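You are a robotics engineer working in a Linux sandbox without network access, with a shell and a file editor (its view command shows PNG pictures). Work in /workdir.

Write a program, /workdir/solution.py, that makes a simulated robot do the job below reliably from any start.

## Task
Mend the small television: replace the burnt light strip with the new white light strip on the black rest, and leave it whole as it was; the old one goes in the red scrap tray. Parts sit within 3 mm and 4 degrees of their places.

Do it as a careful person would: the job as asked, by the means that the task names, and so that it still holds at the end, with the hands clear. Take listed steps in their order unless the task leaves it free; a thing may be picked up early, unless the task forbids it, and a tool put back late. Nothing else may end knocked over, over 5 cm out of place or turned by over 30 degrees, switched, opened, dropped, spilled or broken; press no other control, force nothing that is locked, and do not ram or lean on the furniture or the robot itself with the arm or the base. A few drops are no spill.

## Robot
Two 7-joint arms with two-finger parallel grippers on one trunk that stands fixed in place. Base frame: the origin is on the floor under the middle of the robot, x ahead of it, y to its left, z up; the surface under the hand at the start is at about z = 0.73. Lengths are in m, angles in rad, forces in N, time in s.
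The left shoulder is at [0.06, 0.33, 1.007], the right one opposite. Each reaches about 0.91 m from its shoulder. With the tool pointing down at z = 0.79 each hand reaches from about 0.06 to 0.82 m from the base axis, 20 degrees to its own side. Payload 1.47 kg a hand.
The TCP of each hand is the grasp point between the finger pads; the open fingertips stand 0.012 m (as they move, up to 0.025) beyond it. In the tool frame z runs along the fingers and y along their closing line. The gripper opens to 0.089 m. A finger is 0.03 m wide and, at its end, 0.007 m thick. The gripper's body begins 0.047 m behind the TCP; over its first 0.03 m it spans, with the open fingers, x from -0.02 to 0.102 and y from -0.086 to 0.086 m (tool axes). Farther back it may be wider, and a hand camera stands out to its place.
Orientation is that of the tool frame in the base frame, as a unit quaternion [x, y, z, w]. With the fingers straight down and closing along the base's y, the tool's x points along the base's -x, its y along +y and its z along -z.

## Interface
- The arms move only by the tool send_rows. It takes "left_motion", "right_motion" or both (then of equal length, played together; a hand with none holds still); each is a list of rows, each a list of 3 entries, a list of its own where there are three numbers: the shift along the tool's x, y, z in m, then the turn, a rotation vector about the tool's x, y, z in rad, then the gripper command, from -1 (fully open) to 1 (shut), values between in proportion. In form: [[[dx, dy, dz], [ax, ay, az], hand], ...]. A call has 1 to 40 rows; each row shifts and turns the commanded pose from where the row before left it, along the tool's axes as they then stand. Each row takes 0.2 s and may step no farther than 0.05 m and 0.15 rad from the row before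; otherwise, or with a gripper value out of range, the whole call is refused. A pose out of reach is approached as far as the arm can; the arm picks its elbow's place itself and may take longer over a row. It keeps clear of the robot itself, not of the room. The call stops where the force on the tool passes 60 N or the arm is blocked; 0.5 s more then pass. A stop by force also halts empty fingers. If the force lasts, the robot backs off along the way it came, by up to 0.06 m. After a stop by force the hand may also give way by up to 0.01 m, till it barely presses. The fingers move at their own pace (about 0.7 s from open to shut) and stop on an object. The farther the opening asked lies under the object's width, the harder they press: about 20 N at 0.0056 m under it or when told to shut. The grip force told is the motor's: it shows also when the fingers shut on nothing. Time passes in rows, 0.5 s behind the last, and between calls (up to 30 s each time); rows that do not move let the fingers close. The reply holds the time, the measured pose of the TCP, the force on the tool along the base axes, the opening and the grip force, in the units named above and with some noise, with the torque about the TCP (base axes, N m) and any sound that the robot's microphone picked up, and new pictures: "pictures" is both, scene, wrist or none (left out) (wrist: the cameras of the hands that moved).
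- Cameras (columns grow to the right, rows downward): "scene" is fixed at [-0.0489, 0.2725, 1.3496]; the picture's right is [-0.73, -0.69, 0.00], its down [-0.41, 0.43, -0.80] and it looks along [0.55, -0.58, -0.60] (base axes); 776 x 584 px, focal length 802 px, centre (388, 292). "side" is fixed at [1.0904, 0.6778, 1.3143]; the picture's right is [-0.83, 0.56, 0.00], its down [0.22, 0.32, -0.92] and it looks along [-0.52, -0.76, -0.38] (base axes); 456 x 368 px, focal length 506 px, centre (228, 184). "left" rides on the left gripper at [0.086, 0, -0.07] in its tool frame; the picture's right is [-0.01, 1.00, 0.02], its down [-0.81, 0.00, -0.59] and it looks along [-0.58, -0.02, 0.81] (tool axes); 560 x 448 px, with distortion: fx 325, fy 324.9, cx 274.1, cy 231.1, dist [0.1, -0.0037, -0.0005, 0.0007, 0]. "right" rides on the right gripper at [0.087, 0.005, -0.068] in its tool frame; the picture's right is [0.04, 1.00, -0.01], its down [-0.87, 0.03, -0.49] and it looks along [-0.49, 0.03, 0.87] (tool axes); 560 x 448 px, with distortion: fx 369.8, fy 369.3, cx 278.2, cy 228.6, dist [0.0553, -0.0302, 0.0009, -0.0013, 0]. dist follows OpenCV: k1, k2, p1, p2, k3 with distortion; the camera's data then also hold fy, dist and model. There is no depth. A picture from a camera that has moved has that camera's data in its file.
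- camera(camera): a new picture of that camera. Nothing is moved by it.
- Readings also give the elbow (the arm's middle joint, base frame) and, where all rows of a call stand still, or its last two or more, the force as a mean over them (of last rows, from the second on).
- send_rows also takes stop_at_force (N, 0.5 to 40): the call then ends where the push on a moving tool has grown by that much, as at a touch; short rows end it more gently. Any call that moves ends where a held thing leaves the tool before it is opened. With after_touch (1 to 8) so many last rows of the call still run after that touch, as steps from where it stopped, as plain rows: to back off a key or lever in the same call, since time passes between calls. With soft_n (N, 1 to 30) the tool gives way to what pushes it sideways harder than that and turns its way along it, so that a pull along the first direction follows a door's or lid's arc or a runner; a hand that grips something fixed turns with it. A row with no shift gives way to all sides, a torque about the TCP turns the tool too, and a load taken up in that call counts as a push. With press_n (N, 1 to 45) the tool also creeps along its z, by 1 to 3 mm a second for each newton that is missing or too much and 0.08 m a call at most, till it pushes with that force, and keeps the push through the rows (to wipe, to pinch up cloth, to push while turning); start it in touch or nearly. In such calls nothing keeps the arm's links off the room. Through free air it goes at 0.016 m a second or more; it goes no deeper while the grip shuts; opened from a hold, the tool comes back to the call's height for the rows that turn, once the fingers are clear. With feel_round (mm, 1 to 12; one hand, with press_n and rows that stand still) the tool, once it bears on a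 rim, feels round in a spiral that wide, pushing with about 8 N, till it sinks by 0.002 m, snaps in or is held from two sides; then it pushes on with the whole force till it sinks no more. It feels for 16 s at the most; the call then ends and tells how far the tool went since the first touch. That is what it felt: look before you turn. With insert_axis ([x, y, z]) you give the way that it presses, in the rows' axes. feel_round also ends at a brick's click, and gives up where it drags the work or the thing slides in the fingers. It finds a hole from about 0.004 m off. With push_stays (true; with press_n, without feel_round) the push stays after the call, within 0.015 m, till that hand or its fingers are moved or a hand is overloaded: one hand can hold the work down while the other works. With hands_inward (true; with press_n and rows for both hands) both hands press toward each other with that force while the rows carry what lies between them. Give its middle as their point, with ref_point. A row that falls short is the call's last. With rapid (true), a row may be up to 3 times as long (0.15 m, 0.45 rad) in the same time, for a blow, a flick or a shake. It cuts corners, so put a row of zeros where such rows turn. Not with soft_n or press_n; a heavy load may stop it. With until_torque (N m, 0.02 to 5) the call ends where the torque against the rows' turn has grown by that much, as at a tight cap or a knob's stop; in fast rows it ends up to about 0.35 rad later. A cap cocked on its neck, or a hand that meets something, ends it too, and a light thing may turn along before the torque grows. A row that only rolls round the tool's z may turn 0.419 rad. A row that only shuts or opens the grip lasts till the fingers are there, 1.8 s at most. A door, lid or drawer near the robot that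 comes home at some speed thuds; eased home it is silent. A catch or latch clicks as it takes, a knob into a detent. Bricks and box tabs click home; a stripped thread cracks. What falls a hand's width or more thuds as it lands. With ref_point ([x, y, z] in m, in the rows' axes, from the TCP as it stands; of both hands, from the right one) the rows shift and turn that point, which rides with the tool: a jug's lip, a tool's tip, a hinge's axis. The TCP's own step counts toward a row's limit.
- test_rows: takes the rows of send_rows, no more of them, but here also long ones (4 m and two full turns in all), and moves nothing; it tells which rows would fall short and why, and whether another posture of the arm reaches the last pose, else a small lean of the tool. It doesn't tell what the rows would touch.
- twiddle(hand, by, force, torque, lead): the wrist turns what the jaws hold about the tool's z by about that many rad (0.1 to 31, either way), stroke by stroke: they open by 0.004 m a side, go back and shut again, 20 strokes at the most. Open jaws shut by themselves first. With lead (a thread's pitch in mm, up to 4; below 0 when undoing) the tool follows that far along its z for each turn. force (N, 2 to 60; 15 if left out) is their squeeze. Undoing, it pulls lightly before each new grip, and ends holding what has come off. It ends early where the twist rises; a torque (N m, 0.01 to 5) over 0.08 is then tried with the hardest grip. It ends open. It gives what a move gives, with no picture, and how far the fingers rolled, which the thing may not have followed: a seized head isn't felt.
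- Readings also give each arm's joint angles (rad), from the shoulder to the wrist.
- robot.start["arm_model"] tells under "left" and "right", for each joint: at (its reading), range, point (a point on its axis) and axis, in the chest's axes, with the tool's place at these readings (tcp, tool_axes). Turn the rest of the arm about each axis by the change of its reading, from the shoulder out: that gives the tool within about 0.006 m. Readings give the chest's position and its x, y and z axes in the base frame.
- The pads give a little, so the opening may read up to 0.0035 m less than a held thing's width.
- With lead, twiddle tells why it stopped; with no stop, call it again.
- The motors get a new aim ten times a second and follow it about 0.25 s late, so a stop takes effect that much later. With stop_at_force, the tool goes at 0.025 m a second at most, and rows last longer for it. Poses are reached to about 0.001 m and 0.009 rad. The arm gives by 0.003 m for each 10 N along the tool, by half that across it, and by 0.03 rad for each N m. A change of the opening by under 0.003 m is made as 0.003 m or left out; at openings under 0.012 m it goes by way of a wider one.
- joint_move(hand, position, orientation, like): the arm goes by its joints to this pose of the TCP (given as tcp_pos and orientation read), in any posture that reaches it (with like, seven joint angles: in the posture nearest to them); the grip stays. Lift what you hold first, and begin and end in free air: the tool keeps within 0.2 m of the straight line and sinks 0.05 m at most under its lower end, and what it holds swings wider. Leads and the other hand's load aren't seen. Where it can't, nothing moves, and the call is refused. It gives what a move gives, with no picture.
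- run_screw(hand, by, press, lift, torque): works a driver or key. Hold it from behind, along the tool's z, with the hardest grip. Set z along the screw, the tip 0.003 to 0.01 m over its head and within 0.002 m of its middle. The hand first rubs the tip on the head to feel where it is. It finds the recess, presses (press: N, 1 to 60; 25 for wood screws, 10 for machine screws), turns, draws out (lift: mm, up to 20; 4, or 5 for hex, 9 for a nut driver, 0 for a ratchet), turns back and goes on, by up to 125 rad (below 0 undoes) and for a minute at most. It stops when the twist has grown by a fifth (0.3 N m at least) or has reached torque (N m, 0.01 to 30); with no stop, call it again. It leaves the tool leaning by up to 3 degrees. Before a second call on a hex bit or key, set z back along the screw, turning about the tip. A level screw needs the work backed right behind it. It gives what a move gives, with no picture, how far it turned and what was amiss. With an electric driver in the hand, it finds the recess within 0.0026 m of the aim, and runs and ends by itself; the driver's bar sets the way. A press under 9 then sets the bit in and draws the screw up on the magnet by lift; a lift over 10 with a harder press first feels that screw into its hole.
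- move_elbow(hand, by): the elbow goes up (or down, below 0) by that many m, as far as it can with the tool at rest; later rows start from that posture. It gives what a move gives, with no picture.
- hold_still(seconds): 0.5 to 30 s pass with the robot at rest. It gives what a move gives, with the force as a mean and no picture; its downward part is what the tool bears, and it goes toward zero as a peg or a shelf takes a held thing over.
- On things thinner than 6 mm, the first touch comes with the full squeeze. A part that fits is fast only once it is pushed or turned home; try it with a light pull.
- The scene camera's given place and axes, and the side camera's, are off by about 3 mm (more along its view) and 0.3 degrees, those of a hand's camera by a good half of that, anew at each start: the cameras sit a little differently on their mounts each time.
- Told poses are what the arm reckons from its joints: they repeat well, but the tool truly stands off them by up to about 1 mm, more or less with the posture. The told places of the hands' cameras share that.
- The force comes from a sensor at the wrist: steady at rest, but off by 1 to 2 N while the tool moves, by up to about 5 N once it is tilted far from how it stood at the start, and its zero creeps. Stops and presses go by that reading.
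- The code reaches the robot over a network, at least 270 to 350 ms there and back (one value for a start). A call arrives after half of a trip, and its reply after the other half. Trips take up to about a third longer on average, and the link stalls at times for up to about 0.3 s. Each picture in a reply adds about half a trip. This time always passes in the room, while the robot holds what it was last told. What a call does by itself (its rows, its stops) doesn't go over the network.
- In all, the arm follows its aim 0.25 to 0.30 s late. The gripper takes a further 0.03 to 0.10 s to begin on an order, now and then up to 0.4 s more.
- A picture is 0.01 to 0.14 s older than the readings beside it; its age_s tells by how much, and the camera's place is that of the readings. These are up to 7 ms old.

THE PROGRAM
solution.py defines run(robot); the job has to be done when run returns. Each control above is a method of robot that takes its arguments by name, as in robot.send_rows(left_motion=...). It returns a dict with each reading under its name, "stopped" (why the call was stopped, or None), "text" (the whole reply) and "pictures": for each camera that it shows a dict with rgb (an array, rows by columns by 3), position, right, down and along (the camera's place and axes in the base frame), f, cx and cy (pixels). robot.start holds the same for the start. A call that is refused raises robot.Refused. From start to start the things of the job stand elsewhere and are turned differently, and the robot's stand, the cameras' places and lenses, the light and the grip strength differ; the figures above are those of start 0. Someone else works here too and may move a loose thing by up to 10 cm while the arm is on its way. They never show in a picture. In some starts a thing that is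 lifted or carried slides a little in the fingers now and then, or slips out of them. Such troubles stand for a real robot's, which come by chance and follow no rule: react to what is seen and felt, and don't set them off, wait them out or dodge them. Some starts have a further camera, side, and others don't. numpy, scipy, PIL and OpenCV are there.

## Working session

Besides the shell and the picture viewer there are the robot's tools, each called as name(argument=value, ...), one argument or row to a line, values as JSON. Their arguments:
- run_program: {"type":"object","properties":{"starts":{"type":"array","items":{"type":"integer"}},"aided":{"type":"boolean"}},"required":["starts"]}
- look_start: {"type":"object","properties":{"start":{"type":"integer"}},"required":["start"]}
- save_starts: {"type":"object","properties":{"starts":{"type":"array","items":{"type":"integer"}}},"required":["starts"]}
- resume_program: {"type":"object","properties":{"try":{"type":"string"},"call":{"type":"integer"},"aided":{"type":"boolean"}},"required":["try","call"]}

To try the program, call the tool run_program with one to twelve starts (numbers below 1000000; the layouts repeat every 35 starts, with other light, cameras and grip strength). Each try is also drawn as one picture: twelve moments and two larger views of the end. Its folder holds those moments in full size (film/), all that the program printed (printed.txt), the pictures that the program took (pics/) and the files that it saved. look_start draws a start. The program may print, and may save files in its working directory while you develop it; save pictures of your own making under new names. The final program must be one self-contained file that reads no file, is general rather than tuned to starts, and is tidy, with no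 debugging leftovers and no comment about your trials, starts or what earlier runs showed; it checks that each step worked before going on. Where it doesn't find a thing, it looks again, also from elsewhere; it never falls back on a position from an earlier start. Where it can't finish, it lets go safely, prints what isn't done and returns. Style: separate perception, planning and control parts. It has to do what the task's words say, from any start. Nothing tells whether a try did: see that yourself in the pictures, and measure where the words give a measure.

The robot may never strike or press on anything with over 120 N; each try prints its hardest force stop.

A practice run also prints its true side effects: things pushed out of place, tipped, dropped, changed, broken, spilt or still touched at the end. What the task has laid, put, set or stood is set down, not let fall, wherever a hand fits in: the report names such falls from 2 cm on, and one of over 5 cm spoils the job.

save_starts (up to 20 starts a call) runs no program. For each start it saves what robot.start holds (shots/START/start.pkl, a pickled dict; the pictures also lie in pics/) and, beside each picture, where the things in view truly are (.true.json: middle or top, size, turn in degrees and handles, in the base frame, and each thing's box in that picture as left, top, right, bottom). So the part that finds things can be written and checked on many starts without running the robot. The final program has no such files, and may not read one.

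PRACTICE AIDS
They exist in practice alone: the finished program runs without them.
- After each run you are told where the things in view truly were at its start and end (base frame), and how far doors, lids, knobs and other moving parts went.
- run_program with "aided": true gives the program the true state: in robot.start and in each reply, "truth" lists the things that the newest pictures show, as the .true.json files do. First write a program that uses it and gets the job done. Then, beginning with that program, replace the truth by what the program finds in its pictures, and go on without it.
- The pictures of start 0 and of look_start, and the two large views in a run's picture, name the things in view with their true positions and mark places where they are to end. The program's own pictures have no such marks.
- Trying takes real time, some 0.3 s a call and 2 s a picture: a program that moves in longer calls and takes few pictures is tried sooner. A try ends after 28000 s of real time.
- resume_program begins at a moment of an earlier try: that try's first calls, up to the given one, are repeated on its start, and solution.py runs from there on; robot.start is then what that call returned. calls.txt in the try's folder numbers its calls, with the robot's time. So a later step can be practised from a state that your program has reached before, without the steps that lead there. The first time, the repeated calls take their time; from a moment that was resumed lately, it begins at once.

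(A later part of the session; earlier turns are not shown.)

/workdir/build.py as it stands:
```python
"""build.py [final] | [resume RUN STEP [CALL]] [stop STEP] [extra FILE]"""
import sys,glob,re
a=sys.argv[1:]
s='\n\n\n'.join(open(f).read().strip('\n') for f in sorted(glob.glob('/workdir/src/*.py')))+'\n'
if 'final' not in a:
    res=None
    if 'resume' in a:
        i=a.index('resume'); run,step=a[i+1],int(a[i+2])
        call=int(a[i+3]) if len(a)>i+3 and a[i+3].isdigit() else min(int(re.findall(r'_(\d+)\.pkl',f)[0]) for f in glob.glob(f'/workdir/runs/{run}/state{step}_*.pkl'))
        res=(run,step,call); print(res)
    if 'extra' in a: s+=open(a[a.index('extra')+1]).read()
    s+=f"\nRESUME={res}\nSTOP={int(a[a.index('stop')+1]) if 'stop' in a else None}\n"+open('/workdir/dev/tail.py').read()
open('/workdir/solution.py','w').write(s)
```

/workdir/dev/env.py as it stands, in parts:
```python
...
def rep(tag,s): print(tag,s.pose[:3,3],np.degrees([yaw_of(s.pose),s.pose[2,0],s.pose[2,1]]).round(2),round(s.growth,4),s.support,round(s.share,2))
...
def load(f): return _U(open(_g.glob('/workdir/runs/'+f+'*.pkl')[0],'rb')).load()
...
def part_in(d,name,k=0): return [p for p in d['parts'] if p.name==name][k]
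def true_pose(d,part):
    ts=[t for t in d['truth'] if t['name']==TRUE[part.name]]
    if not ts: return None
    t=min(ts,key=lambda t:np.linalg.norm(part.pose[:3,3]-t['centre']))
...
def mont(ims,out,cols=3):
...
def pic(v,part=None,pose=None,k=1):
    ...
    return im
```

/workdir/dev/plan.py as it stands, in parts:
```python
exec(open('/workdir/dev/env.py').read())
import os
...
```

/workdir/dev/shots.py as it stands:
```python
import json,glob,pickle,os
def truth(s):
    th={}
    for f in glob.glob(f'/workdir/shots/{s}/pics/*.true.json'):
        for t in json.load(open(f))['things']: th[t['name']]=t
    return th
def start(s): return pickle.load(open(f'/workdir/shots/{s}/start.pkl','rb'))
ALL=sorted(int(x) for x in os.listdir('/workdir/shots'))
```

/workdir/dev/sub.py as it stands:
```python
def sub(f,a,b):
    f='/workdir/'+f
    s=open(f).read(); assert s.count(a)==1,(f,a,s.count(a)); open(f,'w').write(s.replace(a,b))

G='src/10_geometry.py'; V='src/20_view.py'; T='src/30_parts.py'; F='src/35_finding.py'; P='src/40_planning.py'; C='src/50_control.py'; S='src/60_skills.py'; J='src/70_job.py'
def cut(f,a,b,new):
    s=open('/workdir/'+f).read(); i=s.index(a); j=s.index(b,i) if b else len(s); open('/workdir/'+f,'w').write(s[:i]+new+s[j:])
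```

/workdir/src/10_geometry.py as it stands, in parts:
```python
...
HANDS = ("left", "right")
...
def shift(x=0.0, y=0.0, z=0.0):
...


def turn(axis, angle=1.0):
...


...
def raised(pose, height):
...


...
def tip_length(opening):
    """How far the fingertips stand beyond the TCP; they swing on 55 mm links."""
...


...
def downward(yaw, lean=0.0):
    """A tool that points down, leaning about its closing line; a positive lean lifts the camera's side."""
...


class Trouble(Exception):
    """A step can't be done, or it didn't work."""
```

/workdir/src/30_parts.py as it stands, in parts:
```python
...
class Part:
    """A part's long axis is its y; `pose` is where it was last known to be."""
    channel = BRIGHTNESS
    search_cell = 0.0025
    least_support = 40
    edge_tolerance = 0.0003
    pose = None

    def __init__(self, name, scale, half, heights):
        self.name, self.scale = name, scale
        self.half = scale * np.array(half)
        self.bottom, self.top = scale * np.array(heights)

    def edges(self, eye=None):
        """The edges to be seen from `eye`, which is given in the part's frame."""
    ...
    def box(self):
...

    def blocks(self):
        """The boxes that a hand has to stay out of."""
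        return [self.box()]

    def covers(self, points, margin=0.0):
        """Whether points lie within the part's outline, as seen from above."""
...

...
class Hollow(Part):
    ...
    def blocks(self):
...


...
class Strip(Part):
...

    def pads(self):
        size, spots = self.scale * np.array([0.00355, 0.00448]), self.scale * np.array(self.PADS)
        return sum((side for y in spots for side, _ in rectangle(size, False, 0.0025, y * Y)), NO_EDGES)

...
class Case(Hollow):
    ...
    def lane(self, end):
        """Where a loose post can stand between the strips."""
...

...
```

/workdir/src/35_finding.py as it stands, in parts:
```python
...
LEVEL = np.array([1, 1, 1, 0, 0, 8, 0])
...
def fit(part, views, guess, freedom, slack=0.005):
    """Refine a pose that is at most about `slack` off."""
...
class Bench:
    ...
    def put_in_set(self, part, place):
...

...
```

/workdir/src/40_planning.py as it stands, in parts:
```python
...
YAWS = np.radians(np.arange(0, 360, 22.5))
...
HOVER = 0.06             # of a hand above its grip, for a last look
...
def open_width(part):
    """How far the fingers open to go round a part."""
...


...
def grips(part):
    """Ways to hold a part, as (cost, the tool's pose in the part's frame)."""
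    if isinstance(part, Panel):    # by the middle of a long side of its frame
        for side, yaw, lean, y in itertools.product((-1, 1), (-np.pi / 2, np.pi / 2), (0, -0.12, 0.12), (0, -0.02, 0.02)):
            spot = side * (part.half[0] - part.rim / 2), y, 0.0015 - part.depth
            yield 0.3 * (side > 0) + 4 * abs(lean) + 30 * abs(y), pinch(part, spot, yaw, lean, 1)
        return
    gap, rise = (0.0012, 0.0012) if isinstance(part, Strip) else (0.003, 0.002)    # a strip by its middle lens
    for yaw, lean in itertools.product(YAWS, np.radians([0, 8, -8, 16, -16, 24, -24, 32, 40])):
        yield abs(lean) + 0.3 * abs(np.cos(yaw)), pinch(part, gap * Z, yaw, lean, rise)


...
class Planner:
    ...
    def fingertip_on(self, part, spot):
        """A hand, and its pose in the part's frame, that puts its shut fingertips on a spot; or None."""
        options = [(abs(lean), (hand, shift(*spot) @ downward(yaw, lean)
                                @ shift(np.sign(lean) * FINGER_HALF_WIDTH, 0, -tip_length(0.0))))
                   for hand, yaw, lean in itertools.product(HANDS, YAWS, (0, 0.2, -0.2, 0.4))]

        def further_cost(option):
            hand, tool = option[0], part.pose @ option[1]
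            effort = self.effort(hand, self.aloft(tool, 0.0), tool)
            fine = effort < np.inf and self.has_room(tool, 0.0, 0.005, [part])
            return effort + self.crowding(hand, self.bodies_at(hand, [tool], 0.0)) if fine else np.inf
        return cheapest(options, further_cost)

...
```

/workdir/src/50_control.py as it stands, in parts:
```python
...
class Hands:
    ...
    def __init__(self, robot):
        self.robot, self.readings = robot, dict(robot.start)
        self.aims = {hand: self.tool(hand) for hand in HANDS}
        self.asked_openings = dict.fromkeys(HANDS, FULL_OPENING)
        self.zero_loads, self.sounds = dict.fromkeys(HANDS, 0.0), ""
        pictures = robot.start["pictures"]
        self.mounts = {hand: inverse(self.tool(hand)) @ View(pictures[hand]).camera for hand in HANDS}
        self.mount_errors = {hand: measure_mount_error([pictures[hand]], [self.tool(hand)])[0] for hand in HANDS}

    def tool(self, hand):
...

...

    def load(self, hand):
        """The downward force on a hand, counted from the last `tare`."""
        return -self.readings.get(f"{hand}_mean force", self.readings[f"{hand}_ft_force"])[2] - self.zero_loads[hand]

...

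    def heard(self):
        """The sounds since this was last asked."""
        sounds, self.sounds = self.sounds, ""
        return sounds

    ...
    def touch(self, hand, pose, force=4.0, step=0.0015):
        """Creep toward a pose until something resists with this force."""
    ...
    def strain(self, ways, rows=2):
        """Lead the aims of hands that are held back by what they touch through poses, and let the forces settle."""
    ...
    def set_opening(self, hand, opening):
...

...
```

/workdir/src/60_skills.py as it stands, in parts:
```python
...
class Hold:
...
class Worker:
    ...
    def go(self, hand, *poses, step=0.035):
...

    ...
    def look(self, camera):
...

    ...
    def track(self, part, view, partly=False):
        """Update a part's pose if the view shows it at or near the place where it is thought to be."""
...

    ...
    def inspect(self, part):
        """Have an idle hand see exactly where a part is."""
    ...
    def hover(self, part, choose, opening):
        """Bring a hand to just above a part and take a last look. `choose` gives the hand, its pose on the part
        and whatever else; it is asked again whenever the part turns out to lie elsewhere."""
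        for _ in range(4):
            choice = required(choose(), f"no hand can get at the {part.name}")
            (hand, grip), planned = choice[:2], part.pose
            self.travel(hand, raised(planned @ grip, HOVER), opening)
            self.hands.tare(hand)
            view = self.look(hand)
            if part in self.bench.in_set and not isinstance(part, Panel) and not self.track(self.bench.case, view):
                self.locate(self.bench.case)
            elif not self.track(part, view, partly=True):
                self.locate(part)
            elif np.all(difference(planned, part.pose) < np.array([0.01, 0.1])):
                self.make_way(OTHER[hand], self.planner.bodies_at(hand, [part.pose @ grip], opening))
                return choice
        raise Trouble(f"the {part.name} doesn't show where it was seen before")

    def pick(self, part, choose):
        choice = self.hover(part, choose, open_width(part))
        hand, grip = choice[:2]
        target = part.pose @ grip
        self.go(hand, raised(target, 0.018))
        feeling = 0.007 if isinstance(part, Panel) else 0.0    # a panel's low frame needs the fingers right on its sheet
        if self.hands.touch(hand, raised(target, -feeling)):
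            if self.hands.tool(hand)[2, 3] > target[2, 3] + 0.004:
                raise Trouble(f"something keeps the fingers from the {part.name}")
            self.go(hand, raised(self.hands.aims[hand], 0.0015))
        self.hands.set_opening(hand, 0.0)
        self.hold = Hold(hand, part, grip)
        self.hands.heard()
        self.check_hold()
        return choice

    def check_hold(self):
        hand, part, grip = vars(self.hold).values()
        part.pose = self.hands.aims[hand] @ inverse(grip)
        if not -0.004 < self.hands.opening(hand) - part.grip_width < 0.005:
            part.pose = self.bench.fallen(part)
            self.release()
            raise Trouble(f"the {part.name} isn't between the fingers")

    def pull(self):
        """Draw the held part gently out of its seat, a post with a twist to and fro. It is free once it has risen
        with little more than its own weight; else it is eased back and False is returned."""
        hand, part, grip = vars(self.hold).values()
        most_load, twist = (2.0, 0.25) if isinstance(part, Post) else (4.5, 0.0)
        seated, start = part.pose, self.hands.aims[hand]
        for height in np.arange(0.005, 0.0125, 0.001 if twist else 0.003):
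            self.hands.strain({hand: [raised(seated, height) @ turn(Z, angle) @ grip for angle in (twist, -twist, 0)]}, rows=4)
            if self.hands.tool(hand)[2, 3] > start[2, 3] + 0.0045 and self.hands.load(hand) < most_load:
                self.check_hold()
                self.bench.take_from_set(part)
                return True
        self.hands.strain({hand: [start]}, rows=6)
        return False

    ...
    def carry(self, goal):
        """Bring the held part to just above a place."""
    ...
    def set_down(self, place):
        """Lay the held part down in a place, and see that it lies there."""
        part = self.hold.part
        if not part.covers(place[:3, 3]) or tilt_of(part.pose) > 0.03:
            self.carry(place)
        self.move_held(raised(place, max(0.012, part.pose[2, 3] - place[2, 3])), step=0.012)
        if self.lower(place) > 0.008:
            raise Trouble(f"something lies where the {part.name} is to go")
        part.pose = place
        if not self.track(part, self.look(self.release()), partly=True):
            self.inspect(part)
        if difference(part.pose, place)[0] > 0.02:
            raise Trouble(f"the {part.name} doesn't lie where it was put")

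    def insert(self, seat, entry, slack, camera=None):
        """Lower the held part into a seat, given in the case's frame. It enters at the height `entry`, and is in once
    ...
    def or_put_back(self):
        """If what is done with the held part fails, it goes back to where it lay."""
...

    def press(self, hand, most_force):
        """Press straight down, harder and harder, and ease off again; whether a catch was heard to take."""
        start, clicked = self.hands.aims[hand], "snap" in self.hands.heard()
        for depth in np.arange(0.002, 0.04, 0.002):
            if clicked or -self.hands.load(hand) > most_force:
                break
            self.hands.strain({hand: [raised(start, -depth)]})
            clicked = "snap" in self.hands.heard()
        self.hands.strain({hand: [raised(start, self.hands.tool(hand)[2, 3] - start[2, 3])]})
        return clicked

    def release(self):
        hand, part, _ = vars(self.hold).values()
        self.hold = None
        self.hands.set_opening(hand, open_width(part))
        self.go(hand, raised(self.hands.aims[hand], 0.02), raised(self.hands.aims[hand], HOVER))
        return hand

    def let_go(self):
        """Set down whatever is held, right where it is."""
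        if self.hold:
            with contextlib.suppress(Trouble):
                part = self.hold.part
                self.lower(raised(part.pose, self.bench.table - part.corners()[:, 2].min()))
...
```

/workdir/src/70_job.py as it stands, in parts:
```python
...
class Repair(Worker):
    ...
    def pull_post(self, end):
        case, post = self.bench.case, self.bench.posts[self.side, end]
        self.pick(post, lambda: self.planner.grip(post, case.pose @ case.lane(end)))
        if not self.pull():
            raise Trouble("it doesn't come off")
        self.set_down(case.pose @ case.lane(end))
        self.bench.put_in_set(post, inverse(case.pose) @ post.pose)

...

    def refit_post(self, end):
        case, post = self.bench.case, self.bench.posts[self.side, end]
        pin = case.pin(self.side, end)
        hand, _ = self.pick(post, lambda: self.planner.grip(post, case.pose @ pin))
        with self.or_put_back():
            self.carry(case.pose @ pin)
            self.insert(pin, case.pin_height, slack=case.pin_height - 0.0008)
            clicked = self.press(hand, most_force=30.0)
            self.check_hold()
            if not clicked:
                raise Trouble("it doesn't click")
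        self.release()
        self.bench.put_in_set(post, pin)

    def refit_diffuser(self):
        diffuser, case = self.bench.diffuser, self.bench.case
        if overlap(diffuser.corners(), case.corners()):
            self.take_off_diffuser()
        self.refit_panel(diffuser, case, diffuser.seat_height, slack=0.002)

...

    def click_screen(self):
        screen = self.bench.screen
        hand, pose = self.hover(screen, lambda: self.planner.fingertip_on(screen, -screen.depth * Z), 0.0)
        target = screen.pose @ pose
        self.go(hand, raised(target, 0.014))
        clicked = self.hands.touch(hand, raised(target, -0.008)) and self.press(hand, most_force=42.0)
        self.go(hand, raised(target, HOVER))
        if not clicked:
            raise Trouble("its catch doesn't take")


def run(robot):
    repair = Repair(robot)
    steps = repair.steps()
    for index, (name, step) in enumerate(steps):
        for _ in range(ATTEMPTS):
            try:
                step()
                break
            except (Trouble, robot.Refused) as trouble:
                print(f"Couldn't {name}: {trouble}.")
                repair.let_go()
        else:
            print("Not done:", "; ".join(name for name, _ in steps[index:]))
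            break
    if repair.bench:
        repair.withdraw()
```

```bash
cd /workdir && sed -n '/step 9 /,/step 11 /p' runs/034_start1/log.txt | cut -c1-130 | sed 's/ q3=.* q7=[-0-9.]*//' | awk 'NR<=42'; echo ...; sed -n '/step 9 /,/step 11 /p' runs/034_start1/log.txt | cut -c1-130 | sed 's/ q3=.* q7=[-0-9.]*//' | tail -48 | grep -v "send_ r2 \|look"; echo; sed -n '/step 9 /,$p' runs/034_start6/log.txt | cut -c1-150 | sed 's/ q3=.* q7=[-0-9.]*//' | head -40
```

```text
== step 9 press on the first post: call 124 t257 cpu 22
  125 send_ r3 t260 p[0.653, -0.2006, 0.8343] F[0.6, 0.2, 0.2] w0.0304 
  126 look right
     saw case [ 0.6398 -0.2838  0.7735] [-8.7  0.   0. ] size 1.0534 n117 0.94 moved [ 0.1 -0.3  0. ] ERR [-0.2 -0.8 -1.5] 0.3
     saw post [ 0.6523 -0.1997  0.7462] [-8.7  0.   0. ] size 1.0534 n38 1.00 moved [-1.4 -0.1 -0. ] ERR [ 0.3 -1.7 -1.1] -0.7
  127 send_ r2 t263 p[0.6526, -0.2, 0.7919] F[0.4, 0.2, 0.2] w0.0304 
  128 send_ r12 t266 p[0.6527, -0.1999, 0.7743] F[0.5, -0.2, 0.2] w0.0304 
  129 send_ r2 t268 p[0.6525, -0.1995, 0.7743] F[0.49, 0.0, 0.05] w0.0147 
  130 send_ r6 t270 p[0.6867, -0.2425, 0.7892] F[0.4, 0.5, -0.2] w0.0147 
  131 send_ r1 t271 p[0.6867, -0.2423, 0.7867] F[0.3, 0.0, 0.2] w0.0147 
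  132 send_ r11 t273 p[0.6876, -0.2429, 0.7824] F[0.0, -0.2, 1.5] w0.0147 ['touch']
     short post 6.2
  133 send_ r5 t275 p[0.6871, -0.2427, 0.7823] F[0.36, -0.15, 3.23] w0.0147 
  134 send_ r5 t277 p[0.6871, -0.2428, 0.7817] F[-1.0, -0.63, 6.02] w0.0147 
  135 send_ r5 t279 p[0.687, -0.2428, 0.7813] F[-2.68, -0.88, 8.59] w0.0147 
  136 send_ r5 t281 p[0.6873, -0.2428, 0.7807] F[-3.6, -1.0, 10.77] w0.0147 
  137 send_ r5 t283 p[0.6875, -0.2428, 0.7803] F[-4.85, -1.27, 13.37] w0.0147 
  138 send_ r5 t285 p[0.6879, -0.2426, 0.7802] F[-5.34, -1.13, 15.29] w0.0147 
  139 send_ r5 t287 p[0.6884, -0.2423, 0.7783] F[-5.36, -0.91, 16.15] w0.0147 
  140 send_ r5 t288 p[0.6886, -0.2424, 0.7774] F[-4.68, -0.41, 16.94] w0.0147 
  141 send_ r5 t290 p[0.6888, -0.2419, 0.7754] F[-4.98, -0.25, 17.06] w0.0147 
  142 send_ r5 t292 p[0.6887, -0.242, 0.7746] F[-6.0, -0.83, 19.18] w0.0143 
  143 send_ r5 t294 p[0.6892, -0.2419, 0.7745] F[-6.33, -1.03, 20.57] w0.0143 
  144 send_ r5 t296 p[0.6895, -0.2417, 0.7744] F[-6.94, -1.34, 23.12] w0.0143 
  145 send_ r5 t298 p[0.6903, -0.2416, 0.7744] F[-7.45, -1.48, 25.35] w0.0143 
  146 send_ r5 t300 p[0.6907, -0.2416, 0.7743] F[-8.21, -0.95, 27.94] w0.0143 
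  147 send_ r5 t302 p[0.6917, -0.2416, 0.7743] F[-6.74, -0.7, 29.48] w0.0143 
  148 send_ r5 t304 p[0.6925, -0.2413, 0.7743] F[-8.21, -1.11, 32.48] w0.0143 
  149 send_ r5 t306 p[0.6869, -0.2422, 0.7745] F[2.46, 1.04, 2.21] w0.0143 
  150 send_ r15 t310 p[0.6862, -0.2432, 0.7787] F[-0.18, 0.11, 0.5] w0.0143 
  151 send_ r15 t314 p[0.6864, -0.2428, 0.7793] F[0.27, -0.28, 0.08] w0.0143 
  152 send_ r6 t316 p[0.6524, -0.2, 0.7879] F[0.0, 0.0, -0.1] w0.0143 
  153 send_ r1 t317 p[0.6523, -0.2001, 0.7879] F[0.1, 0.0, -0.1] w0.0143 
  154 send_ r14 t320 p[0.6524, -0.2002, 0.7728] F[0.4, -0.3, 0.7] w0.0143 ['touch']
     short post -1.4
  155 send_ r2 t322 p[0.6524, -0.2002, 0.7728] F[0.28, -0.28, 0.5] w0.0287 
  156 send_ r3 t324 p[0.6521, -0.2, 0.8327] F[0.2, -0.1, 0.2] w0.0287 
  157 look right
     saw post [ 0.6535 -0.2009  0.7462] [-8.9 -0.   0.1] size 1.0534 n38 1.00 moved [ 1.  -1.2 -0. ] ERR [ 0.5 -0.9 -1.1] -0.9
TROUBLE press on the first post -> it doesn't click
Couldn't press on the first post: it doesn't click.
== step 9 press on the first post: call 157 t324 cpu 22
...
TROUBLE press on the first post -> it doesn't click
Couldn't press on the first post: it doesn't click.
== step 9 press on the first post: call 248 t498 cpu 23
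     saw post [ 0.6565 -0.2045  0.7454] [-9.  -0.1  0.2] size 1.0534 n38 1.00 moved [-0.1  0.   0. ] ERR [ 0.5 -2.6 -2. ] 17.0
  251 send_ r12 t504 p[0.6564, -0.2046, 0.7736] F[0.4, 0.0, 0.5] w0.0290 
  253 send_ r5 t508 p[0.6866, -0.2433, 0.7888] F[0.3, -0.2, 0.4] w0.0140 
  254 send_ r1 t509 p[0.6869, -0.2428, 0.7868] F[0.2, 0.0, 0.0] w0.0140 
  255 send_ r11 t511 p[0.6873, -0.2426, 0.782] F[0.4, -0.2, 1.0] w0.0140 ['touch']
     short post 5.8
  256 send_ r5 t513 p[0.6875, -0.2425, 0.7819] F[-0.86, -0.54, 3.67] w0.0140 
  257 send_ r5 t515 p[0.6874, -0.2427, 0.7817] F[-1.15, -0.97, 5.94] w0.0140 
  258 send_ r5 t517 p[0.6874, -0.2428, 0.7811] F[-2.66, -1.42, 8.61] w0.0140 
  259 send_ r5 t519 p[0.6874, -0.2431, 0.7804] F[-3.79, -1.38, 10.08] w0.0140 
  260 send_ r5 t521 p[0.6882, -0.243, 0.78] F[-4.31, -1.4, 12.89] w0.0140 
  261 send_ r5 t523 p[0.6894, -0.2428, 0.7787] F[-3.07, -1.45, 12.74] w0.0140 
  262 send_ r5 t525 p[0.6895, -0.2428, 0.7784] F[-5.12, -1.96, 15.88] w0.0140 
  263 send_ r5 t527 p[0.6894, -0.2428, 0.7782] F[-4.16, -1.98, 16.72] w0.0140 
  264 send_ r5 t529 p[0.6894, -0.2425, 0.7772] F[-5.06, -1.89, 18.58] w0.0143 
  265 send_ r5 t531 p[0.6894, -0.2429, 0.7742] F[-4.97, -2.14, 18.0] w0.0143 ['heard: snap']
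  266 send_ r5 t532 p[0.6872, -0.2426, 0.7742] F[1.99, -0.03, 0.52] w0.0143 
  268 send_ r3 t536 p[0.6868, -0.2432, 0.834] F[0.1, -0.5, -0.2] w0.0290 
== step 10 press on the second post: call 268 t536 cpu 23
  269 send_ r4 t537 p[0.6281, -0.3666, 0.8335] F[0.0, -0.2, 0.3] w0.0290 
     saw case [ 0.6435 -0.2848  0.7737] [-6.1  0.   0. ] size 1.0534 n110 0.81 moved [ 3.7 -1.   0.2] ERR [ 0.5 -0.8 -1.3] -0.1
     saw post [ 0.6337 -0.3686  0.7462] [-6.1  0.   0. ] size 1.0534 n38 1.00 moved [-2.2 -0.3 -0. ] ERR [ 0.7 -1.6 -1.1] -0.1
  272 send_ r13 t543 p[0.6338, -0.3682, 0.7739] F[0.5, -0.1, 0.2] w0.0290 
  274 send_ r6 t547 p[0.6779, -0.3357, 0.7895] F[0.0, -0.1, 0.2] w0.0147 
  275 send_ r1 t548 p[0.6782, -0.3356, 0.7868] F[-0.2, -0.2, 0.1] w0.0147 
  276 send_ r11 t550 p[0.679, -0.336, 0.782] F[0.0, -0.3, 1.1] w0.0147 ['touch']
     short post 5.6
  277 send_ r5 t552 p[0.6787, -0.3363, 0.7815] F[-0.13, -0.06, 3.47] w0.0147 
  278 send_ r5 t554 p[0.6786, -0.336, 0.7809] F[-1.85, -0.41, 5.64] w0.0147 
  279 send_ r5 t556 p[0.6787, -0.336, 0.7807] F[-3.57, -0.45, 8.66] w0.0147 
  280 send_ r5 t558 p[0.6788, -0.336, 0.7802] F[-3.08, -0.22, 10.42] w0.0147 
  281 send_ r5 t560 p[0.6789, -0.336, 0.7801] F[-4.41, -0.37, 12.62] w0.0147 
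  282 send_ r5 t562 p[0.6791, -0.3359, 0.7783] F[-4.46, -0.48, 13.3] w0.0147 
  283 send_ r5 t564 p[0.6793, -0.3361, 0.775] F[-3.38, -0.21, 11.72] w0.0147 ['heard: snap']
  284 send_ r5 t566 p[0.679, -0.3361, 0.775] F[2.83, -0.15, 2.26] w0.0147 
  286 send_ r3 t568 p[0.6781, -0.3367, 0.834] F[0.2, -0.2, -0.2] w0.0287 
== step 11 put back the diffuser: call 286 t568 cpu 23

== step 9 press on the first post: call 140 t318 cpu 40
  141 send_ l3 t320 p[0.4557, 0.1368, 0.8223] F[0.0, -0.8, 0.1] w0.0299 
  142 look left
     saw case [0.4768 0.0565 0.7617] [14.1 -0.   0. ] size 1.0370 n109 0.89 moved [ 0.2 -0.3 -0.3] ERR [-0.2  0.5 -0. ] 0.1
     saw post [0.455  0.1356 0.7346] [14.1 -0.   0. ] size 1.0370 n38 1.00 moved [-1.5 -1.  -0. ] ERR [-0.  -0.4  0.1] 1.1
  143 send_ l2 t322 p[0.4553, 0.1356, 0.7808] F[0.2, -0.9, 0.1] w0.0299 
  144 send_ l13 t326 p[0.4557, 0.1357, 0.7628] F[0.0, -0.5, 0.0] w0.0299 
  145 send_ l2 t327 p[0.4556, 0.1356, 0.7619] F[-0.01, -0.64, 0.42] w0.0145 
  146 send_ l6 t329 p[0.427, 0.0914, 0.7774] F[0.0, -0.4, -0.1] w0.0145 
  147 send_ l1 t330 p[0.4271, 0.0916, 0.7751] F[-0.2, -0.7, 0.1] w0.0145 
  148 send_ l11 t333 p[0.428, 0.0915, 0.7695] F[0.1, -0.7, 1.2] w0.0145 ['touch']
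     short post 4.7
  149 send_ l5 t334 p[0.4281, 0.0918, 0.7692] F[-0.43, -1.05, 3.84] w0.0145 
  150 send_ l5 t336 p[0.4277, 0.0914, 0.7682] F[-0.85, -0.62, 7.6] w0.0145 
  151 send_ l5 t338 p[0.4277, 0.0913, 0.7674] F[-2.92, -0.41, 9.54] w0.0145 
  152 send_ l5 t340 p[0.4278, 0.091, 0.7665] F[-3.89, 0.63, 13.06] w0.0145 
  153 send_ l5 t342 p[0.4284, 0.0909, 0.7632] F[-0.92, -0.16, 9.07] w0.0145 ['heard: snap']
  154 send_ l5 t344 p[0.4279, 0.0913, 0.7632] F[1.18, -1.43, 2.55] w0.0145 
  155 send_ l2 t346 p[0.4276, 0.0923, 0.7622] F[0.12, -0.73, 0.5] w0.0283 
  156 send_ l3 t347 p[0.4274, 0.0918, 0.8227] F[0.3, -0.6, 0.4] w0.0283 
== step 10 press on the second post: call 156 t347 cpu 40
  157 send_ l4 t349 p[0.4971, -0.0242, 0.8219] F[0.2, -0.8, -0.1] w0.0288 
  158 look left
     saw case [0.4771 0.0565 0.7619] [14. -0.  0.] size 1.0370 n126 1.00 moved [0.4 0.  0.2] ERR [0.1 0.5 0.2] -0.0
     saw post [ 0.4906 -0.0334  0.7347] [14. -0.  0.] size 1.0370 n38 1.00 moved [-6.6 -9.3  0. ] ERR [ 0.6 -0.4  0.2] 13.0
TROUBLE press on the second post -> no hand can get at the post
Couldn't press on the second post: no hand can get at the post.
== step 10 press on the second post: call 158 t349 cpu 42
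TROUBLE press on the second post -> no hand can get at the post
Couldn't press on the second post: no hand can get at the post.
== step 10 press on the second post: call 158 t349 cpu 43
TROUBLE press on the second post -> no hand can get at the post
Couldn't press on the second post: no hand can get at the post.
== step 10 press on the second post: call 158 t349 cpu 44
TROUBLE press on the second post -> no hand can get at the post
Couldn't press on the second post: no hand can get at the post.
== step 10 press on the second post: call 158 t349 cpu 46
TROUBLE press on the second post -> no hand can get at the post
Couldn't press on the second post: no hand can get at the post.
Not done: press on the second post; put back the diffuser; put back the screen; click the screen home
```

```bash
cd /workdir && grep -n -B42 "MISSED case" runs/034_start6/log.txt | cut -d- -f2- | cut -c1-130 | sed 's/ q3=.* q7=[-0-9.]*//' | tail -28;  sed -n '/step 2 /,/step 3 /p' runs/034_start5/log.txt | cut -c1-130 | sed 's/ q3=.* q7=[-0-9.]*//' | head -80 | tail -68
```

```text
  84 look left
     saw case [0.4881 0.049  0.7617] [ 1.8 -0.   0. ] size 1.0370 n145 0.95 moved [1.  0.1 0.1] ERR [ 0.1  0.  -0. ] -0.2
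     saw post [0.4503 0.0005 0.7368] [ 1.8 -0.   0. ] size 1.0370 n38 1.00 moved [ 0.2 -0.7 -0. ] ERR [ 0.3 -0.5  0.4] -0.2
  85 send_ l2 t206 p[0.4503, 0.0003, 0.7822] F[0.0, -0.5, 0.1] w0.0283 
  86 send_ l12 t210 p[0.4503, 0.0008, 0.7647] F[0.1, -0.1, 0.0] w0.0283 
  87 send_ l2 t211 p[0.4503, 0.0008, 0.7649] F[0.04, -0.17, 0.06] w0.0145 
  88 send_ l15 t215 p[0.4501, 0.0006, 0.7685] F[0.01, -0.59, -2.85] w0.0145 
  89 send_ l15 t219 p[0.4506, 0.0006, 0.7694] F[-0.06, -0.39, -2.88] w0.0145 
  90 send_ l15 t223 p[0.4506, 0.0004, 0.7699] F[-0.01, -0.39, -2.98] w0.0145 
  91 send_ l15 t227 p[0.4499, 0.0002, 0.7711] F[0.31, -0.29, -2.74] w0.0145 
  92 send_ l15 t231 p[0.4502, 0.0003, 0.7717] F[0.17, -0.15, -2.97] w0.0145 
  93 send_ l15 t234 p[0.4506, 0.0004, 0.7737] F[0.04, -0.26, 0.07] w0.0145 ['heard: pop']
  94 send_ l6 t237 p[0.4904, -0.0338, 0.7759] F[0.1, -0.5, -0.1] w0.0145 
  95 send_ l1 t238 p[0.4904, -0.0339, 0.7764] F[0.0, -0.7, -0.1] w0.0145 
  96 send_ l14 t241 p[0.4906, -0.0338, 0.763] F[0.0, -0.5, 0.6] w0.0145 ['touch']
     short post 0.3
  97 send_ l2 t243 p[0.4905, -0.0337, 0.7629] F[-0.01, -0.43, 0.26] w0.0283 
  98 send_ l3 t244 p[0.4904, -0.0336, 0.8228] F[0.3, -0.5, -0.3] w0.0283 
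  99 look left
     saw post [ 0.4906 -0.034   0.7347] [ 1.8 -0.   0. ] size 1.0370 n38 1.00 moved [-0.  -0.1 -0. ] ERR [0.6 0.  0.2] -0.2
== step 7 put the burnt strip in the scrap tray: call 99 t244 cpu 34
  100 send_ r1 t248 p[0.4371, -0.2725, 0.8672] F[-0.1, 0.2, 0.2] w0.0308 
  101 joint r t251 p[0.3355, -0.2818, 0.9147] F[-0.1, 0.4, 0.4] w0.0308 
  102 look right
     saw scrap tray [ 0.3214 -0.28    0.7453] [-10.6   0.   -0. ] size 1.0346 n111 0.97 moved [-2.  -1.1  0. ] ERR [-1.6 -0.   0.9
  103 send_ l3 t254 p[0.4484, 0.0481, 0.8233] F[0.0, -0.5, 0.0] w0.0283 
  104 look left
0.  0.] size 1.0370 n40 0.22 moved [ 0.1 -4.4  1.3] ERR [ 11.1 -10.3   1.3] -12.0
  16 send_ r1 t40 p[0.4505, -0.282, 0.8438] F[-0.3, -0.5, -0.6] w0.0000 
  17 send_ r7 t42 p[0.4702, -0.1919, 0.763] F[0.1, -0.3, -0.4] w0.0000 
  18 send_ r14 t45 p[0.4718, -0.1846, 0.763] F[-0.1, -1.0, -0.3] w0.0000 ['touch']
  19 send_ l7 t47 p[0.4748, -0.1319, 0.8115] F[0.62, 2.51, -1.33] w0.0140 ['heard: pop']
          r p[0.4725, -0.183, 0.7631] F[-0.13, -0.73, -0.49] w0.0000
  20 send_ l8 t50 p[0.4735, -0.1321, 0.8101] F[0.46, 0.96, -3.25] w0.0140 
          r p[0.4705, -0.1924, 0.7627] F[-0.19, -0.37, -0.55] w0.0000
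  21 send_ r7 t52 p[0.45, -0.2816, 0.8438] F[-0.1, -0.4, -0.5] w0.0000 
  22 send_ l30 t54 p[0.474, -0.1321, 0.8063] F[-1.0, 0.0, 1.2] w0.0140 ['touch']
     short screen 33.1
  23 send_ l2 t56 p[0.474, -0.1321, 0.8062] F[-0.42, -0.01, 0.22] w0.0360 
  24 send_ l3 t57 p[0.4738, -0.1313, 0.866] F[-0.3, -0.1, -0.2] w0.0360 
  25 send_ l4 t63 p[0.4975, -0.0286, 0.8656] F[-0.4, -0.3, 0.1] w0.0360 
  26 look left
     saw screen [ 0.5758 -0.0444  0.7914] [-12.7  -0.7  -0.1] size 1.0407 n96 1.00 moved [0.6 2.1 3.5] ERR [-0.3  1.6  1.3] 0.3
  27 send_ l2 t65 p[0.4983, -0.0264, 0.827] F[-0.4, 0.1, -0.1] w0.0360 
  28 send_ l17 t69 p[0.4986, -0.0269, 0.8045] F[-0.6, 0.6, 3.5] w0.0360 
  29 send_ l2 t71 p[0.4979, -0.0269, 0.8052] F[-1.69, 1.37, 5.39] w0.0140 ['heard: snap']
  30 send_ l15 t75 p[0.4978, -0.0268, 0.8052] F[-0.05, -0.11, -2.31] w0.0140 
  31 send_ l15 t79 p[0.4975, -0.0265, 0.8062] F[0.04, -0.21, -8.98] w0.0140 
  32 send_ l15 t83 p[0.4972, -0.0264, 0.8092] F[0.26, -0.44, -10.68] w0.0140 
  33 send_ l9 t85 p[0.4981, -0.0279, 0.8054] F[-4.87, 1.9, 0.37] w0.0140 
TROUBLE take off the screen -> its catch still holds
Couldn't take off the screen: its catch still holds.
  34 send_ l25 t87 p[0.4985, -0.0281, 0.8054] F[-2.6, -0.4, -2.1] w0.0140 ['touch']
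     short screen 33.4
  35 send_ l2 t88 p[0.4981, -0.0269, 0.8053] F[-0.63, -0.35, -0.61] w0.0360 
  36 send_ l3 t90 p[0.498, -0.0261, 0.8654] F[-0.5, 0.3, -0.3] w0.0360 
== step 2 take off the screen: call 36 t90 cpu 16
  37 send_ r1 t91 p[0.4525, -0.2794, 0.8434] F[0.7, -0.6, -0.5] w0.0000 
  38 send_ l4 t93 p[0.4748, -0.1314, 0.8656] F[-0.4, 0.1, -0.1] w0.0360 
  39 look left
     saw screen [ 0.5757 -0.0467  0.7891] [-12.4  -0.3  -0.4] size 1.0407 n80 1.00 moved [-0.5 -2.2  1.5] ERR [-1.5  0.2 -0. ] -0.
  40 send_ l2 t95 p[0.4739, -0.132, 0.8252] F[-0.4, 0.0, 0.3] w0.0360 
  41 send_ l17 t99 p[0.4747, -0.133, 0.8044] F[-1.4, 0.2, 0.8] w0.0355 ['touch']
  42 send_ l1 t100 p[0.4748, -0.1322, 0.8057] F[-0.4, 0.1, -0.2] w0.0360 
  43 send_ l2 t102 p[0.4747, -0.1324, 0.8056] F[-0.31, 0.13, 0.05] w0.0140 
  44 send_ r1 t103 p[0.4521, -0.2823, 0.8432] F[-0.1, -0.4, -0.3] w0.0000 
  45 send_ r7 t105 p[0.472, -0.1932, 0.7625] F[0.1, -0.6, -0.1] w0.0000 
  46 send_ r15 t108 p[0.4735, -0.186, 0.7629] F[-0.4, -1.3, -0.2] w0.0000 ['touch']
  47 send_ l7 t111 p[0.4749, -0.1317, 0.8075] F[0.83, 2.92, -8.67] w0.0140 
          r p[0.4742, -0.1856, 0.7631] F[-0.62, -2.69, 0.8] w0.0000
  48 send_ l5 t112 p[0.4749, -0.133, 0.8104] F[1.69, 2.68, -8.99] w0.0140 
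          r p[0.4739, -0.184, 0.762] F[-0.1, -1.87, 0.06] w0.0000
  49 send_ l5 t114 p[0.4747, -0.1331, 0.8106] F[2.12, 2.84, -9.63] w0.0140 
          r p[0.474, -0.1841, 0.7619] F[-1.47, -3.41, 0.45] w0.0000
  50 send_ l5 t116 p[0.476, -0.134, 0.8166] F[0.21, 6.21, -3.08] w0.0140 ['heard: pop']
          r p[0.4744, -0.1846, 0.761] F[-0.93, -5.25, 0.64] w0.0000
  51 send_ l8 t119 p[0.4746, -0.1332, 0.8155] F[-0.69, -0.55, -3.13] w0.0140 
          r p[0.4723, -0.1924, 0.7634] F[0.09, -0.25, -0.65] w0.0000
  52 send_ r7 t121 p[0.4525, -0.2825, 0.8438] F[0.1, -0.5, -0.1] w0.0000 
  53 send_ l34 t124 p[0.4742, -0.1335, 0.8068] F[-1.6, -0.9, 0.9] w0.0140 ['touch']
     short screen 33.7
  54 send_ l2 t125 p[0.4751, -0.132, 0.8067] F[-0.77, -0.08, 0.07] w0.0360 
  55 send_ l3 t127 p[0.4748, -0.132, 0.8658] F[-0.8, 0.0, -0.5] w0.0355 
  56 send_ l4 t133 p[0.4976, -0.0288, 0.8665] F[-0.8, 0.0, -0.4] w0.0360 
  57 look left
     saw screen [ 0.5762 -0.0449  0.7918] [-12.5  -0.6  -0.2] size 1.0407 n96 1.00 moved [0.6 1.5 3.4] ERR [0.  3.  1.7] 0.5
  58 send_ l2 t135 p[0.4985, -0.0284, 0.8275] F[-0.2, -0.2, -0.1] w0.0360 
  59 send_ l17 t139 p[0.4989, -0.0282, 0.8047] F[-0.7, 0.9, 3.5] w0.0360 
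  60 send_ l2 t141 p[0.4986, -0.028, 0.8049] F[-0.79, 0.35, 3.66] w0.0140 
  61 send_ l15 t145 p[0.4983, -0.0279, 0.8059] F[-0.5, 0.12, -2.55] w0.0140 
  62 send_ l15 t148 p[0.4984, -0.0276, 0.8088] F[0.51, -0.4, -3.42] w0.0140 
  63 send_ l17 t153 p[0.5837, 0.2792, 0.7898] F[-0.7, 0.3, -3.5] w0.0140 
  64 send_ l1 t154 p[0.585, 0.2789, 0.7896] F[-0.7, -0.2, -3.6] w0.0140 
  65 send_ l18 t158 p[0.5846, 0.2789, 0.7722] F[-1.0, 0.4, -1.8] w0.0140 ['touch']
     short screen 1.9
  66 send_ l2 t160 p[0.5855, 0.2789, 0.7722] F[-0.57, 0.02, -0.56] w0.0360 
```

```bash
cd /workdir && grep -B6 -m1 "MISSED case" runs/034_start5/log.txt | cut -c1-150; cat > /tmp/x.py <<'EOF'
exec(open('/workdir/dev/env.py').read())
ims=[]
for f in sys.argv[1:]:
    d=load(f); p=part_in(d,'case'); s=fit(p,[d['view']],true_pose(d,p),LEVEL); rep(f,s)
    im=pic(d['view'],p,s.pose); im[d['view'].open_area==0]//=2
    ims.append(im)
mont(ims,'/tmp/a.png',2)
EOF
n=$(grep -B1 -m1 "MISSED case" runs/034_start5/log.txt | head -1 | awk '{print $1}'); python /tmp/x.py 034_start5/v$n 034_start6/v099
```

```text
  143 send_ l16 t315 p[0.6143, -0.0581, 0.8022] F[-0.9, -0.2, -0.8] w0.0155 q3=0.28 q7=-1.06 
  144 look left
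     saw case [ 0.5744 -0.0479  0.7643] [-12.4  -0.   -0. ] size 1.0407 n59 0.94 moved [-1.6  1.5 -0. ] ERR [-0.6  0.1 -0.4] 0.6
     saw new strip [ 0.6153 -0.0572  0.777 ] [-12.5   0.4   0.1] size 1.0407 n66 1.00 moved [0.9 0.9 0.8] ERR [-0.7 -0.2 -1.1] 0.5
  145 send_ l3 t317 p[0.6131, -0.0572, 0.7791] F[-0.8, -0.1, -0.5] w0.0155 q3=0.28 q7=-1.06 
  146 look left
     MISSED case [ 0.574  -0.0476  0.7641] [-12.4  -0.   -0. ] size 1.0407 n37 1.00 moved [-0.4  0.3 -0.3] ERR [-1.   0.4 -0.7] 0.6
034_start5/v146 [ 0.574  -0.0477  0.7641] [-12.41  -0.    -0.  ] 1.0 37 1.0
034_start6/v099 [0.4769 0.0559 0.762 ] [14.14 -0.   -0.  ] 1.0 128 1.0
```

View /tmp/a.png

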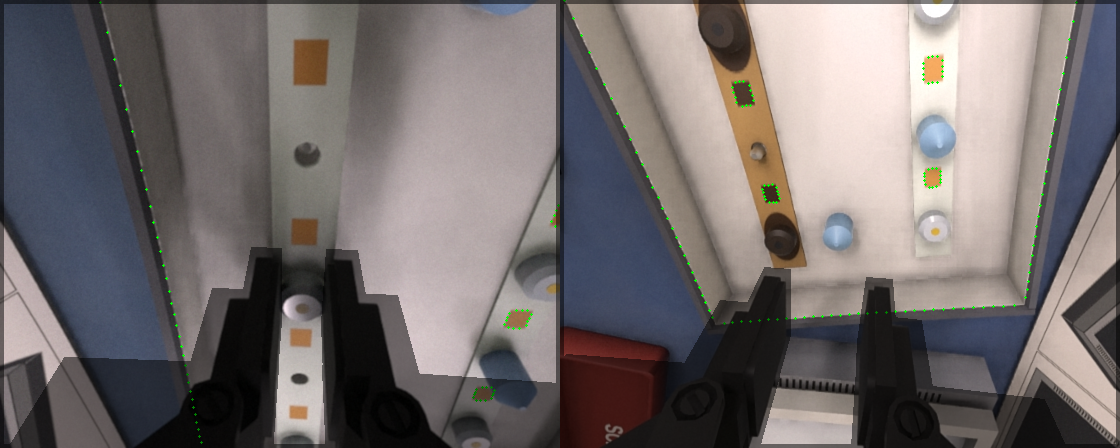

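```bash
cd /workdir && cat > /tmp/e.py <<'EOF'
exec(open('/workdir/dev/sub.py').read())
sub(T,'''    def pads(self):''','''    def blocks(self):
        (xs, ys, _), lens = self.box(), np.array([-0.5, 0.5]) * self.grip_width
        return [(xs, ys, (self.bottom, 0.0))] + [(lens, lens + y * self.scale, (0.0, self.top)) for y in self.LENSES]

    def pads(self):''')
sub(T,'''    search_cell = 0.002

''','''    search_cell = 0.002
    least_support = 20

''')
sub(P,"else (0.003, 0.002) ","else (0.0035, 0.002) ")
cut(P,'''        """A hand, and its pose in the part's frame, that puts its shut''','''                   for hand, yaw, lean in itertools.product(HANDS, YAWS, (0, 0.2''','''        """A hand, and its pose in the part's frame, that puts the end of one of its shut fingers on a spot; or None."""
        options = [(abs(lean), (hand, shift(*spot) @ downward(yaw, lean) @ shift(0, 0.0035, -tip_length(0.0))))
''')
cut(C,'    def load(self','    def heard(self','''    def force(self, hand):
        """The force on a hand, counted from the last `tare`."""
        return self.readings.get(f"{hand}_mean force", self.readings[f"{hand}_ft_force"]) - self.zero_forces[hand]

    def load(self, hand):
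        return -self.force(hand)[2]

    def tare(self, hand):
        self.zero_forces[hand] += self.force(hand)

''')
sub(C,'self.zero_loads, self.sounds = dict.fromkeys(HANDS, 0.0), ""','self.zero_forces, self.sounds = {hand: np.zeros(3) for hand in HANDS}, ""')
cut(S,'    def pick(self','    def check_hold','''    def pick(self, part, choose):
        choice = self.hover(part, choose, open_width(part))
        hand, grip = choice[:2]
        target = part.pose @ grip
        self.go(hand, raised(target, 0.018))
        feeling = 0.006 if isinstance(part, Panel) else 0.0    # a panel's low frame needs the fingers right on its sheet
        if self.hands.touch(hand, raised(target, -feeling), force=2.5) or self.hands.load(hand) < -1.5:
            if self.hands.tool(hand)[2, 3] > target[2, 3] + 0.004:
                raise Trouble(f"something keeps the fingers from the {part.name}")
            self.go(hand, raised(target, self.hands.tool(hand)[2, 3] - target[2, 3] + 0.0015))
        self.hands.set_opening(hand, 0.0)
        self.hold = Hold(hand, part, grip if feeling else raised(grip, self.hands.tool(hand)[2, 3] - target[2, 3]))
        self.hands.heard()
        self.check_hold()
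        return choice

''')
cut(S,'    def pull(self','            if self.hands.tool(hand)[2, 3] > start[2, 3] + 0.0045','''    def pull(self):
        """Draw the held part gently out of its seat, a post with quick twists to and fro. It is free once it has risen
        with little more than its own weight; else it is eased back and False is returned."""
        hand, part, grip = vars(self.hold).values()
        if isinstance(part, Post):
            most_load, twists, heights = 1.2, (0.12, -0.12) * 4 + (0,), np.minimum(np.arange(0.005, 0.02, 0.001), 0.011)
        else:
            most_load, twists, heights = 4.5, (0, 0), (0.003, 0.006, 0.009, 0.012)
        seated, start = part.pose, self.hands.aims[hand]
        for height in heights:
            self.hands.strain({hand: [raised(seated, height) @ turn(Z, angle) @ grip for angle in twists]})
''')
sub(S,"and not self.track(self.bench.case, view):\n            raise","and not self.track(self.bench.case, view, partly=True):\n            raise")
cut(S,'    def press(self','    def release(self','''    def press(self, hand, most_force):
        """Press down harder and harder, giving way sideways, and ease off again; whether a catch was heard to take."""
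        start, clicked = self.hands.aims[hand], "snap" in self.hands.heard()
        for _ in range(24):
            force = self.hands.force(hand)
            if clicked or force[2] > most_force:
                break
            self.hands.strain({hand: [shift(*0.0003 * force[:2], -0.002) @ self.hands.aims[hand]]})
            clicked = "snap" in self.hands.heard()
        self.hands.strain({hand: [raised(start, self.hands.tool(hand)[2, 3] - start[2, 3])]}, rows=3)
        return clicked

    def push_home(self, part, spot):
        """Press on a spot of a part with a fingertip until its catch takes."""
        hand, pose = self.hover(part, lambda: self.planner.fingertip_on(part, spot), 0.0)
        target = part.pose @ pose
        self.go(hand, raised(target, 0.014))
        clicked = self.hands.touch(hand, raised(target, -0.008)) and self.press(hand, most_force=42.0)
        self.go(hand, raised(target, HOVER))
        if not clicked:
            raise Trouble("its catch doesn't take")

''')
sub(J,'''        self.set_down(case.pose @ case.lane(end))
''','''        hand = self.set_down(case.pose @ case.lane(end))
        if not self.track(case, self.look(hand)):    # the twisting may have turned it
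            self.inspect(case)
''')
sub(S,'''        """Lay the held part down in a place, and see that it lies there."""
        part = self.hold.part
''','''        """Lay the held part down in a place and see that it lies there; returns the hand, which is then above it."""
        hand, part, _ = vars(self.hold).values()
''')
sub(S,'''        if not self.track(part, self.look(self.release()), partly=True):
''','''        self.release()
        if not self.track(part, self.look(hand), partly=True):
''')
sub(S,'''doesn't lie where it was put")
''','''doesn't lie where it was put")
        return hand
''')
sub(S,'''raised(self.hands.aims[hand], HOVER))
        return hand
''','''raised(self.hands.aims[hand], HOVER))
''')
cut(J,'    def refit_post','    def refit_diffuser','''    def refit_post(self, end):
        case, post = self.bench.case, self.bench.posts[self.side, end]
        pin = case.pin(self.side, end)
        if post.covers((case.pose @ pin)[:3, 3]):
            self.pull_post(end)
        hand, _ = self.pick(post, lambda: self.planner.grip(post, case.pose @ pin))
        with self.or_put_back():
            self.carry(case.pose @ pin)
            self.insert(pin, case.pin_height, slack=case.pin_height - 0.0008)
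            clicked = self.press(hand, most_force=10.0)    # under more it would slide in the fingers
            self.check_hold()
        self.release()
        if not clicked:
            self.bench.put_in_set(post, raised(pin, post.pose[2, 3] - (case.pose @ pin)[2, 3]))
            self.push_home(post, post.top * Z)
        self.bench.put_in_set(post, pin)

''')
cut(J,'    def click_screen','def run(','''    def click_screen(self):
        self.push_home(self.bench.screen, -self.bench.screen.depth * Z)


''')
EOF
python /tmp/e.py && python dev/plan.py 6 && python build.py
```

```text
6 1 n192 t322 cpu27 unreach2 unreach2 [L -90/0] [R -90/0] park(0.02 -0.30 0) [R -90/0] [L -90/0] [L -90/0] [L -90/0] [L -90/0] [L -90/0] [L -90/0] W0.29/33 [R -90/0] W0.30/33 [R -90/0] [R -22/0]
```

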